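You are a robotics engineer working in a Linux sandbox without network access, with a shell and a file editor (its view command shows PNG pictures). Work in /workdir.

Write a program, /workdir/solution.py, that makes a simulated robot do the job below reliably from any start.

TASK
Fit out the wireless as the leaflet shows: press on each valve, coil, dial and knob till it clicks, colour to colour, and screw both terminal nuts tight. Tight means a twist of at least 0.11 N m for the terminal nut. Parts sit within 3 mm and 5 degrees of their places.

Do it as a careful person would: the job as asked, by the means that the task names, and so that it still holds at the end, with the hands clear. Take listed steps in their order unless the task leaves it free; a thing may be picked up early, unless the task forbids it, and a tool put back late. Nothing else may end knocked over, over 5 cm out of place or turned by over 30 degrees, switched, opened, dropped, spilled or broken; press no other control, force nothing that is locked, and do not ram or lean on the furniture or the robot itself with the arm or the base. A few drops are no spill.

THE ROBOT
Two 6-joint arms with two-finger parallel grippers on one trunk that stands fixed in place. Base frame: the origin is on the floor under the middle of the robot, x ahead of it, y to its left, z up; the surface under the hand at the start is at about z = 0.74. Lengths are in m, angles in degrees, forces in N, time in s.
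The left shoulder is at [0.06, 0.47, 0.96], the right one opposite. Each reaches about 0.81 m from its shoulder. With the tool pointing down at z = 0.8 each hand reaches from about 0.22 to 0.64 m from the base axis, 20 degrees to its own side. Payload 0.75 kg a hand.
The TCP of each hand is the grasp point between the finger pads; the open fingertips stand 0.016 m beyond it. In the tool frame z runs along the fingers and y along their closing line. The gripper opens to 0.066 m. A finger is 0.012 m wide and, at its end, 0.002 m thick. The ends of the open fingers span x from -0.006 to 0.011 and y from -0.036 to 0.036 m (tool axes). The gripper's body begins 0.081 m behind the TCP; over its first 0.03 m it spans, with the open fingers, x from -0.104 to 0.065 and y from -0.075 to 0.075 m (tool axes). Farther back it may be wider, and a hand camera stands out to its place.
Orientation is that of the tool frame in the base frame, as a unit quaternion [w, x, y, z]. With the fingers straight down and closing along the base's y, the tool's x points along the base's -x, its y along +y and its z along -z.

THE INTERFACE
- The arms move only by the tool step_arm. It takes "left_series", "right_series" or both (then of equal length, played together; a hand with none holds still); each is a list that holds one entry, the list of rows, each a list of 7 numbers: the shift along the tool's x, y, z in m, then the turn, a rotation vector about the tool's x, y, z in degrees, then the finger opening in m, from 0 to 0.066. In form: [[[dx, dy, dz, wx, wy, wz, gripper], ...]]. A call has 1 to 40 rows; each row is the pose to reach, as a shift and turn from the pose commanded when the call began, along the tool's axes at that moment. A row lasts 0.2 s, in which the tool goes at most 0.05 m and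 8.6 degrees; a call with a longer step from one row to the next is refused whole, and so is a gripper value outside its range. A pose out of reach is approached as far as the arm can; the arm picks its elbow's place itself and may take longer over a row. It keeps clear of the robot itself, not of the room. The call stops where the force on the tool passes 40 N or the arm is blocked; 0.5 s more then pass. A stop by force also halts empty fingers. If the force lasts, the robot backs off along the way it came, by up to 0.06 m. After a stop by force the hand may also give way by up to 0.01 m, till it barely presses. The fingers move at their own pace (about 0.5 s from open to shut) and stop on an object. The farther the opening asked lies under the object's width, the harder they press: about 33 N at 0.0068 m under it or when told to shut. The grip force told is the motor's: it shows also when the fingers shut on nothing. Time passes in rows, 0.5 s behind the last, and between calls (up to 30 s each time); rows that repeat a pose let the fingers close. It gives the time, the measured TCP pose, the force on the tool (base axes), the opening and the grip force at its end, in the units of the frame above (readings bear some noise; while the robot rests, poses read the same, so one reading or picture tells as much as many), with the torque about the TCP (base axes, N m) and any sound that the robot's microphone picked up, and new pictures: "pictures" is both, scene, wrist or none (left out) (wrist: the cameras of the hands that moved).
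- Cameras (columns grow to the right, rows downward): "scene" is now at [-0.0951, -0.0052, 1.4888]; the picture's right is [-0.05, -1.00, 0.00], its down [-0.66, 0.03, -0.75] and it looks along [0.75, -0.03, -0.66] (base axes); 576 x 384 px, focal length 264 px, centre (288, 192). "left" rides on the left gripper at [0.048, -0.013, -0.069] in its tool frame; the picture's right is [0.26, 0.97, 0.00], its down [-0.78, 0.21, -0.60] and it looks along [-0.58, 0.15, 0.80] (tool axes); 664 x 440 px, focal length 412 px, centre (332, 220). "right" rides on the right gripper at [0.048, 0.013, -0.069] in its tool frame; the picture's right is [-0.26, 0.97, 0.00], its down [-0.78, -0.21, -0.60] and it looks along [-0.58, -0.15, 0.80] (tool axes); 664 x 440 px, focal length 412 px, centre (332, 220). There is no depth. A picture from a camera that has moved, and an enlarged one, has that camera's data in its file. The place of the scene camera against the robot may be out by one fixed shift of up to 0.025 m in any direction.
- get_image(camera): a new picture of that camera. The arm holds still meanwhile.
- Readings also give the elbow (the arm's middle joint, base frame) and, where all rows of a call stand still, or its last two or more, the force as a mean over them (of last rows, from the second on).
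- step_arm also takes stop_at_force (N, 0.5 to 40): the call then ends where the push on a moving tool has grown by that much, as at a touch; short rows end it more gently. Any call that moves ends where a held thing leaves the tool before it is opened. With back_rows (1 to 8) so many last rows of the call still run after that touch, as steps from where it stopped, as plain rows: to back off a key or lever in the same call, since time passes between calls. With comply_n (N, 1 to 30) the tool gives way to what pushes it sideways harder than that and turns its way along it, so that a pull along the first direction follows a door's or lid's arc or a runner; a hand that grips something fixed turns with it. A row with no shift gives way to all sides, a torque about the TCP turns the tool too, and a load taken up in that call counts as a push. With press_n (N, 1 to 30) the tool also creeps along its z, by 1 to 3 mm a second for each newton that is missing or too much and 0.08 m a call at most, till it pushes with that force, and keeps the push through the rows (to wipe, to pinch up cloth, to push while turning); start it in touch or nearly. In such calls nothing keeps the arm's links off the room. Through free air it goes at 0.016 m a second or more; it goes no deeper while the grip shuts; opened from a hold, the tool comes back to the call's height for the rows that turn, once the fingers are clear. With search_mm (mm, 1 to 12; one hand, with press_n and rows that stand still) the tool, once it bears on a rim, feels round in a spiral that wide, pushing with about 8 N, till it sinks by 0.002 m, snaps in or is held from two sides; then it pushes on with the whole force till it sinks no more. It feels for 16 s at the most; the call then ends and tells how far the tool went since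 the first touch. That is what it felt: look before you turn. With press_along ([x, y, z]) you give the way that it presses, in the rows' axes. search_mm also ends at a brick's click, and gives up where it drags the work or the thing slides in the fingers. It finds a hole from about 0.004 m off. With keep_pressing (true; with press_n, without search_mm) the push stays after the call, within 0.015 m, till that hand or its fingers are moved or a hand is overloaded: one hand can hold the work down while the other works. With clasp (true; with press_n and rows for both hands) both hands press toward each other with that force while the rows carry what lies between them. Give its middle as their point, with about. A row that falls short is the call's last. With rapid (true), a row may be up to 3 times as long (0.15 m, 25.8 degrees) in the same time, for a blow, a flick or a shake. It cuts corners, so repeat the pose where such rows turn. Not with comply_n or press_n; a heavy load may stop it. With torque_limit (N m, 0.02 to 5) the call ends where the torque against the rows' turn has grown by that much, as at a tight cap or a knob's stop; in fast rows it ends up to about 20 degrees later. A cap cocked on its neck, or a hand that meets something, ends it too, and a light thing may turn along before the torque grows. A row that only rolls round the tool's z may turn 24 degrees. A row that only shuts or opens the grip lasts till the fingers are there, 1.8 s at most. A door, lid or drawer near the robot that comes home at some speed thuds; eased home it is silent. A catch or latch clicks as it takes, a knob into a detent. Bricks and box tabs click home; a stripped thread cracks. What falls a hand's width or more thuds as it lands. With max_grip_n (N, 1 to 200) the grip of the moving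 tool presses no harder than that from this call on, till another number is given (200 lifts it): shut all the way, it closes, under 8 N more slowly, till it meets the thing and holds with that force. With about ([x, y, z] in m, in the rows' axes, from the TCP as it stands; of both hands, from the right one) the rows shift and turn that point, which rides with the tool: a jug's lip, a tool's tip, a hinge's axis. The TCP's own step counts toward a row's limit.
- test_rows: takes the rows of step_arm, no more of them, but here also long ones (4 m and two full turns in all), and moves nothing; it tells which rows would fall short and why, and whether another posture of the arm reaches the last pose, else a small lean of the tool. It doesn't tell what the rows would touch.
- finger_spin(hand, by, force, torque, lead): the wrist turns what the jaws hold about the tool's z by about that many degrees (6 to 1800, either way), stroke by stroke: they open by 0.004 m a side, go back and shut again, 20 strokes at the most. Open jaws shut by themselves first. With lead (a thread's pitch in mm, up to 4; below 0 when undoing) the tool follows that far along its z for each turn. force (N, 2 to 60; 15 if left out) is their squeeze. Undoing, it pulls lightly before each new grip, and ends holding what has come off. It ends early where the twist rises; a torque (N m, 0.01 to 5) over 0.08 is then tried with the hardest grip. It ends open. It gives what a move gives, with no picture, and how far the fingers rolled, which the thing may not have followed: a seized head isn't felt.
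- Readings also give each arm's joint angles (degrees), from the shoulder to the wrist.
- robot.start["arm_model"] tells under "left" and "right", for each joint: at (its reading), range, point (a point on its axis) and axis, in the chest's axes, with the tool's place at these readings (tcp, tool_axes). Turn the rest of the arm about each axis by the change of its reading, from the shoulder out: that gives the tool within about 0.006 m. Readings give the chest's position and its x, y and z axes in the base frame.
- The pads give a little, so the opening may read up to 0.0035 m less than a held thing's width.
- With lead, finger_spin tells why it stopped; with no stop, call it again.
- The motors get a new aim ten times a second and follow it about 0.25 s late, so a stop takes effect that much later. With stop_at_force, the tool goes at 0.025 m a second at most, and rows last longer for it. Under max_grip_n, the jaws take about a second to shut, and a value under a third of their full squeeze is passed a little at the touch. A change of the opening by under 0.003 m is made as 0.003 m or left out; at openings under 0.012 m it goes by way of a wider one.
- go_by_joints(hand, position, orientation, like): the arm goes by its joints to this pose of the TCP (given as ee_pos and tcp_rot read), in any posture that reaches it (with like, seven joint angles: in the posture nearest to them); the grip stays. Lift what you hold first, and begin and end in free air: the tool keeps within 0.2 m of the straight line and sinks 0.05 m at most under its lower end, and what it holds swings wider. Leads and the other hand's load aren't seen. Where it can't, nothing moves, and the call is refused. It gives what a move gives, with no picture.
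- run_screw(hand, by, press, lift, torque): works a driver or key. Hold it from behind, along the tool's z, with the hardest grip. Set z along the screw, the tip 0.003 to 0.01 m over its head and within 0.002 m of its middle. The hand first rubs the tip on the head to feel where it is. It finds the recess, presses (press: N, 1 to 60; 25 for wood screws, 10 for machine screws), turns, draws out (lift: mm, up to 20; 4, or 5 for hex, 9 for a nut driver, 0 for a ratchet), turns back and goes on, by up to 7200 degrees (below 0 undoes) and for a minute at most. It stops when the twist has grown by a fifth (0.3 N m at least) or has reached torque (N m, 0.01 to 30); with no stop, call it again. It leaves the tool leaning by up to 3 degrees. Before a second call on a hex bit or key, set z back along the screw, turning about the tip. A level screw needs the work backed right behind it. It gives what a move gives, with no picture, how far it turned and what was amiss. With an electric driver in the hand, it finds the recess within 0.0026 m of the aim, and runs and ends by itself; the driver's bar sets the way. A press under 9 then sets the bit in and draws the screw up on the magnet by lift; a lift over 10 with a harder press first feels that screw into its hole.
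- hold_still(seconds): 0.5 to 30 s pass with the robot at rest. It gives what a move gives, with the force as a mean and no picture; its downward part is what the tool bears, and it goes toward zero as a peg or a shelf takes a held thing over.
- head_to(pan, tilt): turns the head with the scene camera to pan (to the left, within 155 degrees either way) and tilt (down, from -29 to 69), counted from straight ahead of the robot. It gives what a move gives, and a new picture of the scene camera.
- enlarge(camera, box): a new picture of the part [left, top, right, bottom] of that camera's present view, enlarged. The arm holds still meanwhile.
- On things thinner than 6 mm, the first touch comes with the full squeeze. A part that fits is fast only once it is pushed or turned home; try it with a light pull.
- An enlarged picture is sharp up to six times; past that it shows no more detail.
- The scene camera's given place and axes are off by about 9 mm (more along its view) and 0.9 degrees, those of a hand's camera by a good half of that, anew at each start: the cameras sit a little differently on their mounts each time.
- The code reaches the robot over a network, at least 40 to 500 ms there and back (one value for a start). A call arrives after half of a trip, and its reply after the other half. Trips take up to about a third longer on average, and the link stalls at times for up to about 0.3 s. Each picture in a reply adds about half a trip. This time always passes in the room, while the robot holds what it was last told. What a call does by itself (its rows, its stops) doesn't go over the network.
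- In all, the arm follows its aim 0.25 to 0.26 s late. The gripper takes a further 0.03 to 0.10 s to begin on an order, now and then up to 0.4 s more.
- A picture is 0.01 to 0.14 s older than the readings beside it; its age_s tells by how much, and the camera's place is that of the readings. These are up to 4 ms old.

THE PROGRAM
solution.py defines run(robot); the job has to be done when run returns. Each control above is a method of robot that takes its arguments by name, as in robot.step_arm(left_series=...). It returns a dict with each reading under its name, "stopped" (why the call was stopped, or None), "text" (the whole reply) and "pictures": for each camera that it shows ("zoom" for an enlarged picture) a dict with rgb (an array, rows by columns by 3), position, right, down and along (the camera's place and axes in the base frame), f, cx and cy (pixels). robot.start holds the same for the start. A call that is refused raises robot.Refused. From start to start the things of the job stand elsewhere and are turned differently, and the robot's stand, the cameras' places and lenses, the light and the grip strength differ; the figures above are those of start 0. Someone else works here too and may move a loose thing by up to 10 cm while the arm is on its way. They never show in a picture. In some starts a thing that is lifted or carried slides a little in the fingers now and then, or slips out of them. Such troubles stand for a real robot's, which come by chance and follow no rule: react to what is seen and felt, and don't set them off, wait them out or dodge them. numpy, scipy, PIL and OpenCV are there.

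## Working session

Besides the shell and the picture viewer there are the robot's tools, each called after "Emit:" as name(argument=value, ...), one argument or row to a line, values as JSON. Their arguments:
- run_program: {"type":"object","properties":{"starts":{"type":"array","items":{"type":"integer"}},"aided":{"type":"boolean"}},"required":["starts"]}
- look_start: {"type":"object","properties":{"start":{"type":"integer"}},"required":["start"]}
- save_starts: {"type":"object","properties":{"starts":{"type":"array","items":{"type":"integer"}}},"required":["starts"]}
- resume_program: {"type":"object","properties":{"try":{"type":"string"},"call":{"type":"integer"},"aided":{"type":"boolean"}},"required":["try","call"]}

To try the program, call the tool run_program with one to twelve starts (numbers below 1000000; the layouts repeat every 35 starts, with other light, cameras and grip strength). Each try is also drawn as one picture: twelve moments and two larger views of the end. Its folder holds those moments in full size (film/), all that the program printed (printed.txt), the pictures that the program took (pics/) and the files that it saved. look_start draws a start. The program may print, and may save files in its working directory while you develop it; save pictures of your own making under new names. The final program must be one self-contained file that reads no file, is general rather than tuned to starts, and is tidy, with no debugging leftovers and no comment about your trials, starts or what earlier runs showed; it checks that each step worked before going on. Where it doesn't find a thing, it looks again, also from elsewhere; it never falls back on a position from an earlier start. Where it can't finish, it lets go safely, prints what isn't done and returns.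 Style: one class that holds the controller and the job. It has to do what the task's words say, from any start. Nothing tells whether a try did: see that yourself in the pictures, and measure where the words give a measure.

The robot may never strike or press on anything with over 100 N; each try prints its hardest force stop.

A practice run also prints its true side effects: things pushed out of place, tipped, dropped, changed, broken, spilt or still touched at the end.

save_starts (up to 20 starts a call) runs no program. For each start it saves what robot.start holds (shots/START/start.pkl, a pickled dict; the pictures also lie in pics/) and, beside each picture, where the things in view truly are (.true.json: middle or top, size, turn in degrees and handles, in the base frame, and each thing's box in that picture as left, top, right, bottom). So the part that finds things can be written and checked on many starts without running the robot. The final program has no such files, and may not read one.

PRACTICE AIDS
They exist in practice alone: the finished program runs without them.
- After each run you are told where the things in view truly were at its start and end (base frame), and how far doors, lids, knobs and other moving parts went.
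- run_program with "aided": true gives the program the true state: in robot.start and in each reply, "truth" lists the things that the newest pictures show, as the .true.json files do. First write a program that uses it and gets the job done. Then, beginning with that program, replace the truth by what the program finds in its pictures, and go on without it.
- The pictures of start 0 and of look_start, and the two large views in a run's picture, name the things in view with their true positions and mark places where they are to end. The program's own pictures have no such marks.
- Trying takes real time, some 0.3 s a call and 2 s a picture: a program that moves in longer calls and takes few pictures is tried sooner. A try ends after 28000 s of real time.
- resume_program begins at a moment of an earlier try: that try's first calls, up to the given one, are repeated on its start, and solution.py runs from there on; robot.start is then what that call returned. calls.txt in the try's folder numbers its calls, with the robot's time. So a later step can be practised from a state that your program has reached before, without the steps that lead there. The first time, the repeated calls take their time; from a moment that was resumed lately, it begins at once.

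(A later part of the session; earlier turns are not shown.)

View /workdir/v/a.png

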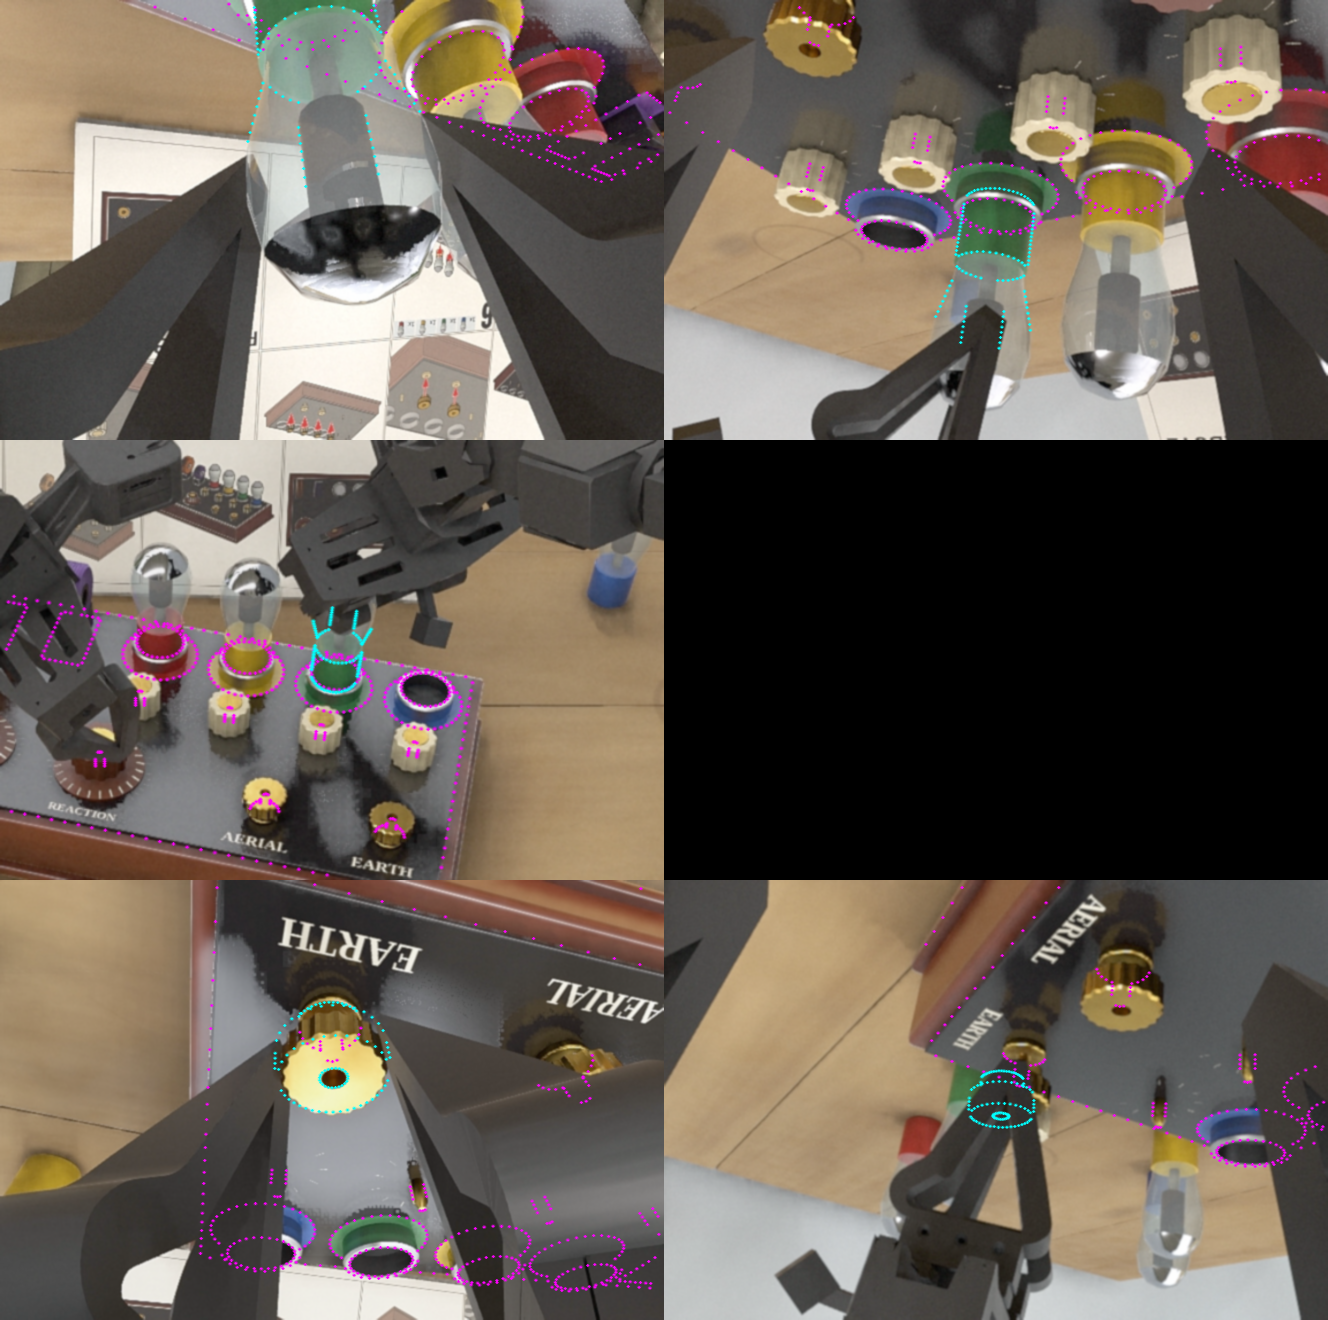

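```bash
cd /workdir && cat build.sh && wc -l src/*.py && ls
```

```text
#!/bin/sh
cd /workdir && cat src/[a-z]_*.py > sol.py
  189 src/a_arm.py
  149 src/b_vis.py
  212 src/c_shapes.py
  238 src/d_motion.py
  190 src/e_sight.py
   81 src/f_find.py
   99 src/g_plan.py
  307 src/h_job.py
    3 src/z_run.py
 1468 total
D.pkl
H.pkl
M.pkl
M10.pkl
S.pkl
S10.pkl
V.pkl
__pycache__
ba.py
ba2.py
build.sh
c1.py
core.py
dev.py
dev2.py
dv.py
ed.py
f1.py
f2.py
f3.py
f4.py
geo.py
hb.py
hf.py
hs.py
hv.py
k1.py
k2.py
k3.py
k4.py
k5.py
k6.py
k7.py
kin.py
lay.py
le.py
lg.py
looks.pkl
mont.py
o1.txt
o2.txt
off.py
p1.py
p2.py
pics
q1.py
q10.py
q2.py
q3.py
q4.py
q5.py
q6.py
q7.py
q8.py
q9.py
r1.py
r2.py
rr.sh
runs
sh.py
shapes.py
shots
sight.py
sol.py
solution.py
src
src_029
src_030
st.py
start0
t1.py
t10.py
t11.py
t12.py
t13.py
t14.py
t15.py
t2.py
t3.py
t4.py
t5.py
t6.py
t7.py
t8.py
t9.py
tr.sh
u1.py
u2.py
u3.py
u4.py
u5.py
v
vis.py
w1.py
w2.py
w3.py
w4.py
w5.py
w6.py
xp.py
```

```bash
cd /workdir && cat src/a_arm.py src/b_vis.py
```

```text
"""Fits out the valve wireless in the leaflet's order: nuts, knobs, dials, coils, valves.

Everything is found by fitting outlines to the edges in the pictures. A Kalman filter keeps track of the
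arms' joint errors, the hand cameras, the wireless and the part in the hand. Lengths are in metres and
angles in radians, but outlines, pillars and places on the wireless are drawn in millimetres.
"""
from collections import namedtuple
from functools import partial

import cv2
import numpy as np
from scipy.optimize import linear_sum_assignment
from scipy.spatial.distance import cdist
from scipy.spatial.transform import Rotation

# ---------------------------------------------------------------- the arms

TABLE = 0.74
UP = np.array([0.0, 0.0, 1.0])
SIDE = {"left": 1, "right": -1}
OTHER = {"left": "right", "right": "left"}
SHOULDER = {hand: np.array([0.06, 0.47 * side, 0.96]) for hand, side in SIDE.items()}
UPPER_ARM, FOREARM, HAND = np.array([0.05955, 0.0, 0.3]), 0.3, 0.19974
STRAIGHTEST, LOWEST = np.radians(21), np.radians(68.7)
STIFFNESS = np.degrees([2.5, 3.1, 2.8, 0.7, 1.15, np.inf])
SAG = np.radians([0.0, 0.4, 1.9, 0.0, 0.0, 0.0])
LEVEL_MOVES = np.array([[1, 0, 0], [0, 1, 0], [0, 0, 1], [0, 0, 0], [0, -1, -1], [0, 0, 0.0]])
ROLL = np.eye(6)[5]
WIDEST = 0.066


def turn(axis, angle):
    c, s = np.cos(angle), np.sin(angle)
    i, j = (axis + 1) % 3, (axis + 2) % 3
    R = np.eye(3)
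    R[i, i] = R[j, j] = c
    R[j, i], R[i, j] = s, -s
    return R


def exp(v):
    return cv2.Rodrigues(np.array(v, float))[0]


def log(R):
    return Rotation.from_matrix(R).as_rotvec()


def azimuth(v):
    return np.arctan2(v[1], v[0])


def half_turns_off(angle):
    """The angle less the nearest whole number of half turns."""
    return (angle + np.pi / 2) % np.pi - np.pi / 2


def tool_axes(heading, lean):
    """A tool frame that points down, leaning by lean towards heading, with the camera below."""
    return turn(2, heading) @ turn(1, np.pi - lean)


def forward(hand, q):
    """TCP position, tool axes and the 6 x 6 Jacobian at joint angles q."""
    p, R, axes, points = SHOULDER[hand], np.eye(3), [], []
    links = (None, UPPER_ARM, FOREARM * UP, None, None, HAND * UP)
    for axis, angle, link in zip((2, 1, 1, 2, 1, 2), q, links):
        R = R @ turn(axis, angle)
        axes.append(R[:, axis])
        points.append(p)
        if link is not None:
            p = p + R @ link
    return p, R, np.r_[np.cross(axes, p - np.array(points)).T, np.transpose(axes)]


def carried(lever):
    """Maps a shift and turn at one point to the shift and turn that they bring about at lever from it."""
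    M = np.eye(6)
    M[:3, 3:] = np.cross(np.eye(3), lever).T
    return M


def stretch(hand, p, R):
    """How far the wrist is from the shoulder at a tool pose."""
    return np.linalg.norm(p - HAND * R[:, 2] - SHOULDER[hand])


def joint_step(A, miss, q, damping):
    """The least-squares step of the joints that leaves the elbow bent."""
    N, pull = A.T @ A + damping * np.eye(A.shape[1]), A.T @ miss
    if q[2] + np.linalg.solve(N, pull)[2] < STRAIGHTEST:
        N[2, 2] += 1e3
        pull[2] += 1e3 * (STRAIGHTEST - q[2])
    step = np.linalg.solve(N, pull)
    return step / max(1.0, np.abs(step).max() / 0.2)


def seed(hand, p, R):
    """Closed-form joint angles for a tool pose, with the elbow up and the forearm rolled as little as may be."""
    w = p - HAND * R[:, 2] - SHOULDER[hand]
    a, b, crook = np.linalg.norm(UPPER_ARM), FOREARM, np.arctan2(UPPER_ARM[0], UPPER_ARM[2])
    bend = np.arccos(np.clip((w @ w - a * a - b * b) / (2 * a * b), -1, 0.98))
    raised = np.arctan2(np.hypot(w[0], w[1]), w[2]) - np.arctan2(b * np.sin(bend), a + b * np.cos(bend))
    M = (turn(2, azimuth(w)) @ turn(1, raised + bend)).T @ R
    side = 1.0 if M[0, 2] >= 0 else -1.0
    roll = azimuth(side * M[:, 2]) * min(1.0, np.hypot(M[0, 2], M[1, 2]) / 0.1)
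    pitch = side * np.arccos(np.clip(M[2, 2], -1, 1))
    M = (turn(2, roll) @ turn(1, pitch)).T @ M
    return np.array([azimuth(w), raised - crook, bend + crook, roll, pitch, azimuth(M[:, 0])])


def inverse(hand, p, R, tip=np.zeros(3), firm=1.0, near=None):
    """Joint angles that put the point tip of the tool at p and turn the tool to R.

    firm weighs the heading about the vertical, which a round part leaves nearly free.
    """
    q = seed(hand, p - R @ tip, R) if near is None else near.copy()
    forearm_roll, up = q[3], R.T @ UP
    for _ in range(30):
        at, axes, J = forward(hand, q)
        J = carried(axes @ tip) @ J
        level = np.cross(axes @ up, UP)
        spin = log(R @ (exp(level) @ axes).T)[2]
        weights = np.array([1, 1, 1, 0.1, 0.1, 0.03 * firm, 0.001])
        A = np.r_[J, [np.eye(6)[3]]] * weights[:, None]
        miss = np.r_[p - at - axes @ tip, level[:2], spin, forearm_roll - q[3]] * weights
        step = joint_step(A, miss, q, 1e-7)
        q += step
        if np.abs(step).max() < 1e-5:
            break
    return q


def shifted(hand, q, p):
    """The posture q with its TCP brought to p by waist, shoulder and elbow, while the tool keeps its lean."""
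    for _ in range(12):
        at, _, J = forward(hand, q)
        if np.linalg.norm(p - at) < 2e-5:
            break
        q = q + LEVEL_MOVES @ joint_step(J[:3] @ LEVEL_MOVES, p - at, q, 1e-4)
    return q


def between(hand, q0, q1, step):
    """Postures along a straight line of the TCP from q0 to q1, at most step apart."""
    (p0, R0, _), (p1, R1, _) = forward(hand, q0), forward(hand, q1)
    swing = max(np.linalg.norm(log(R1 @ R0.T)), np.abs(q1 - q0).max() * 0.7)
    n = int(max(1, np.ceil(np.linalg.norm(p1 - p0) / step), np.ceil(swing / (3.2 * step))))
    return [shifted(hand, q0 + k * (q1 - q0), p0 + k * (p1 - p0)) for k in np.arange(1, n + 1) / n]


def sag(hand, q):
    """How far the arm's weight draws each joint from where it is told to be."""
    return -SAG * forward(hand, q)[2][2]


def friction(hand, q):
    """By how much each joint's aim has to lead it before it moves, backward and forward."""
    reach = np.linalg.norm((forward(hand, q)[0] - SHOULDER[hand])[:2])
    return np.radians([[-0.2, -1.94 * reach, -0.48, -0.15, -0.24, -0.12], [0.2, reach, 0.42, 0.15, 0.24, 0.12]])


def leading(hand, last, aim, path):
    """The aims that draw the joints along a path from the posture last, each leading its joint by the friction."""
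    lead, aims = aim - last, []
    for q in path:
        low, high = friction(hand, q)
        lead = np.clip(np.clip(lead, low, high) + (q - last) * (high - low) / np.radians(0.12), low, high)
        aims.append(q + lead)
        last = q
    return aims


def lattice(xs, ys, zs):
    return np.array(np.meshgrid(xs, ys, zs)).reshape(3, -1).T


def hand_points(hand, opening):
    """Points on the skin of the hand, in the tool frame."""
    finger = [lattice(np.linspace(-1.5 - 0.37 * d, 8.3 + 0.2 * d, 3), [0.1 * d, min(2 + 0.44 * d, 36)], [16 - d])
              for d in (0, 8, 17, 27, 38, 50, 64, 80)]
    finger = np.vstack(finger) + [0, opening * 500, 0]
    rail = lattice([-35, -13, 9, 30], np.linspace(-76, 76, 9), [-81, -112])
    camera = lattice([45, 65], -SIDE[hand] * np.array([5, 24]), [-70, -92])
    bracket = lattice([-104, -70], [-25, 0, 25], [-81, -125])
    wrist = lattice([-36, 0, 36], [-36, 0, 36], [-140, -170, -200, -235])
    return np.vstack([finger, finger * [1, -1, 1], rail, camera, bracket, wrist]) / 1000


# ---------------------------------------------------------------- fitting outlines to pictures

View = namedtuple("View", "rgb t R f c fields")
Fit = namedtuple("Fit", "t R shift weight agree count")
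MOUNT = {hand: (np.array([0.0478, -0.0129 * side, -0.0693]),
                np.array([[0.2558 * side, -0.7758, -0.5767], [0.9667, 0.2055 * side, 0.1524 * side], [0.0, -0.5965, 0.8026]]))
         for hand, side in SIDE.items()}
LIGHT, DARK, ANY = (0.33, 0.33, 0.33), (-0.33, -0.33, -0.33), (0, 0, 0)


def view_of(picture, t=None, R=None):
    if t is None:
        t, R = np.array(picture["position"]), np.transpose([picture["right"], picture["down"], picture["along"]])
    U, _, V = np.linalg.svd(R)
    rgb = cv2.GaussianBlur(np.asarray(picture["rgb"], np.float32), (0, 0), 0.8)
    return View(rgb, t, U @ V, picture["f"], np.array([picture["cx"], picture["cy"]]) - 0.5, {})


def project(view, points):
    seen = (points - view.t) @ view.R
    return view.c + view.f * seen[..., :2] / np.maximum(seen[..., 2:], 1e-3)


def inside(view, pixels, margin=0):
    return ((pixels > 3 - margin) & (pixels < np.array(view.rgb.shape[1::-1]) - 4 + margin)).all(-1)


def sample(view, pixels):
    x, y = np.float32(pixels).reshape(-1, pixels.shape[-2], 2).transpose(2, 0, 1)
    return cv2.remap(view.rgb, x, y, cv2.INTER_LINEAR, borderMode=cv2.BORDER_REPLICATE).reshape(*pixels.shape[:-1], 3)


def blinded(view, hulls):
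    """The view without what lies behind each of these clouds of points."""
    rgb = view.rgb.copy()
    for points in hulls:
        points = points[(points - view.t) @ view.R[:, 2] > 0.01]
        if len(points) > 2:
            cv2.fillConvexPoly(rgb, cv2.convexHull(np.int32(project(view, points))), (np.nan,) * 3)
    return view._replace(rgb=rgb, fields={})


def spread(mm, degrees):
    """The covariance of a shift and a turn."""
    return np.diag(np.r_[np.ones(3) * mm / 1000, np.ones(3) * np.radians(degrees)] ** 2)


def edges_in(view, outline, t, R, margin=0):
    """Points, pixels, inward normals and colours of the outline of a thing at t, R, as far as the view shows it."""
    table = outline((view.t - t) @ R * 1000)
    points = t + table[:, :3] @ R.T / 1000
    pixels = project(view, points)
    along, inward = (project(view, points + table[:, k:k + 3] @ R.T * 1e-4) - pixels for k in (3, 6))
    normals = along[:, ::-1] * [-1, 1] / (np.linalg.norm(along, axis=1)[:, None] + 1e-12)
    normals *= np.sign((normals * inward).sum(1))[:, None]
    seen = inside(view, pixels, margin)
    if not margin:
        seen[seen] = np.isfinite(view.rgb[pixels[seen, 1].astype(int), pixels[seen, 0].astype(int), 0])
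    return points[seen], pixels[seen], normals[seen], table[seen, 9:]


def leverage(view, points, pixels, normals, t):
    """How far each edge point goes along its normal as the thing shifts, and as it turns about t."""
    push = np.transpose([((project(view, points + e * 1e-5) - pixels) * normals).sum(1) for e in np.eye(3)]) * 1e5
    return np.c_[push, np.cross(points - t, push)]


def slope_field(view, colour, cell):
    """The ways in which a colour rises across the picture, at every cell-th pixel and within a blank border."""
    if (colour, cell) not in view.fields:
        level = cv2.GaussianBlur(view.rgb @ np.float32(colour if any(colour) else LIGHT), (0, 0), cell * 0.7)
        slopes = np.nan_to_num(np.stack(np.gradient(level[::cell, ::cell], axis=(1, 0)), 2))
        slopes /= np.linalg.norm(slopes, axis=2)[..., None] + 5
        view.fields[colour, cell] = np.pad(slopes, [(100, 100), (100, 100), (0, 0)])
    return view.fields[colour, cell]


def vote(view, outline, t, R, doubt, reach, trials=np.zeros((1, 6))):
    """Slide the outline over the picture by up to reach pixels; gives the votes for the best shift and turn, and that."""
    cell = int(max(2, np.ceil(reach / 24)))
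    r, best = int(np.ceil(reach / cell)), (0.0, np.zeros(6))
    for x in trials:
        points, pixels, normals, colours = edges_in(view, outline, t + x[:3], exp(x[3:]) @ R, r * cell)
        votes = np.zeros((2 * r + 1, 2 * r + 1), np.float32)
        corners = np.round(pixels / cell).astype(int) + 100 - r
        for (u, v), normal, colour in zip(corners, np.float32(normals), map(tuple, colours)):
            match = slope_field(view, colour, cell)[v:v + 2 * r + 1, u:u + 2 * r + 1] @ normal
            match = np.maximum(match, 0 if any(colour) else -match)
            votes += match * match * match
        if votes.max() > best[0]:
            slide = np.array(np.unravel_index(votes.argmax(), votes.shape)[::-1]) - r
            J = leverage(view, points, pixels, normals, t + x[:3]) / cell
            best = votes.max(), x + np.linalg.solve(J.T @ J + np.linalg.inv(doubt), J.T @ (normals @ slide))
    return best


def colour_steps(view, pixels, normals, colours, span):
    """Offsets and weights of the steps in colour within span pixels to either side of each edge point."""
    k = np.arange(-span - 2, span + 3)
    profile = sample(view, pixels[:, None] + k[:, None] * normals[:, None])
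    change = np.nan_to_num(profile[:, 2:] - profile[:, :-2]) / 2
    slope = np.where(colours.any(1)[:, None], (change * colours[:, None]).sum(2), np.linalg.norm(change, axis=2) / 2)
    a, b, c = slope[:, :-2], slope[:, 1:-1], slope[:, 2:]
    peak = (b > a) & (b >= c) & (b > 1.5)
    offsets = k[2:-2] + np.where(peak, 0.5 * (a - c) / np.minimum(a - 2 * b + c, -1e-6), 0)
    return offsets, peak * b**2 / (b**2 + 25) * (b / np.maximum(b.max(1, keepdims=True), 1e-3)) ** 2


def align(sights, t0, R0, doubt, start=np.zeros(6), spans=(12, 8, 5, 4, 4)):
    """Fit a thing's pose to its edges in (view, outline) pairs; doubt is the covariance of its shift and turn."""
    x, firm = start, np.linalg.inv(doubt)
    for span in spans:
        t, R, found = t0 + x[:3], exp(x[3:]) @ R0, []
        for view, outline in sights:
            points, pixels, normals, colours = edges_in(view, outline, t, R)
            if len(points):
                found.append((leverage(view, points, pixels, normals, t), *colour_steps(view, pixels, normals, colours, span)))
        if not found:
            return Fit(t0, R0, np.zeros(6), np.zeros((6, 6)), 0.0, 0)
        J, offsets, weights = map(np.concatenate, zip(*found))
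        step = np.zeros(6)
        for width in np.geomspace(span / 2, max(span / 6, 0.9), 8):
            share = weights * np.exp(-0.5 * ((offsets - (J @ step)[:, None]) / width) ** 2)
            total = share.sum(1)
            w = total / (total + 0.15)
            weight = J.T @ (J * w[:, None]) / width**2
            pull = J.T @ (w * (share * offsets).sum(1) / (total + 1e-9)) / width**2
            step = np.linalg.solve(weight + firm, pull - firm @ x)
        x = x + step
    return Fit(t0 + x[:3], exp(x[3:]) @ R0, x, weight, w.mean(), len(w))


def locate(view, outline, t, R, doubt):
    """Fit a thing's pose from as far off as its doubt allows; gives None where nothing fits."""
    points, pixels, normals, _ = edges_in(view, outline, t, R, 30)
    if len(points) < 15:
        return None
    J = leverage(view, points, pixels, normals, t)
    blur = np.sqrt(((J @ doubt) * J).sum(1).mean())
    fits = [align([(view, outline)], t, R, doubt)]
    if blur > 3:
        roll = np.r_[np.cross(view.R[:, 2], t - points.mean(0)), view.R[:, 2]]
        wide = min(4.0, 2 * np.degrees(np.sqrt(roll[3:] @ doubt[3:, 3:] @ roll[3:])) // 1.5)
        trials = np.outer(np.radians(1.5) * np.arange(-wide, wide + 1), roll)
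        fits.append(align([(view, outline)], t, R, doubt, vote(view, outline, t, R, doubt, min(96, 2.5 * blur), trials)[1]))
    fits = [fit for fit in fits if fit.count >= 16 and fit.shift @ np.linalg.solve(doubt, fit.shift) < 12]
    return max(fits, key=lambda fit: fit.agree * fit.count**0.25, default=None)
```

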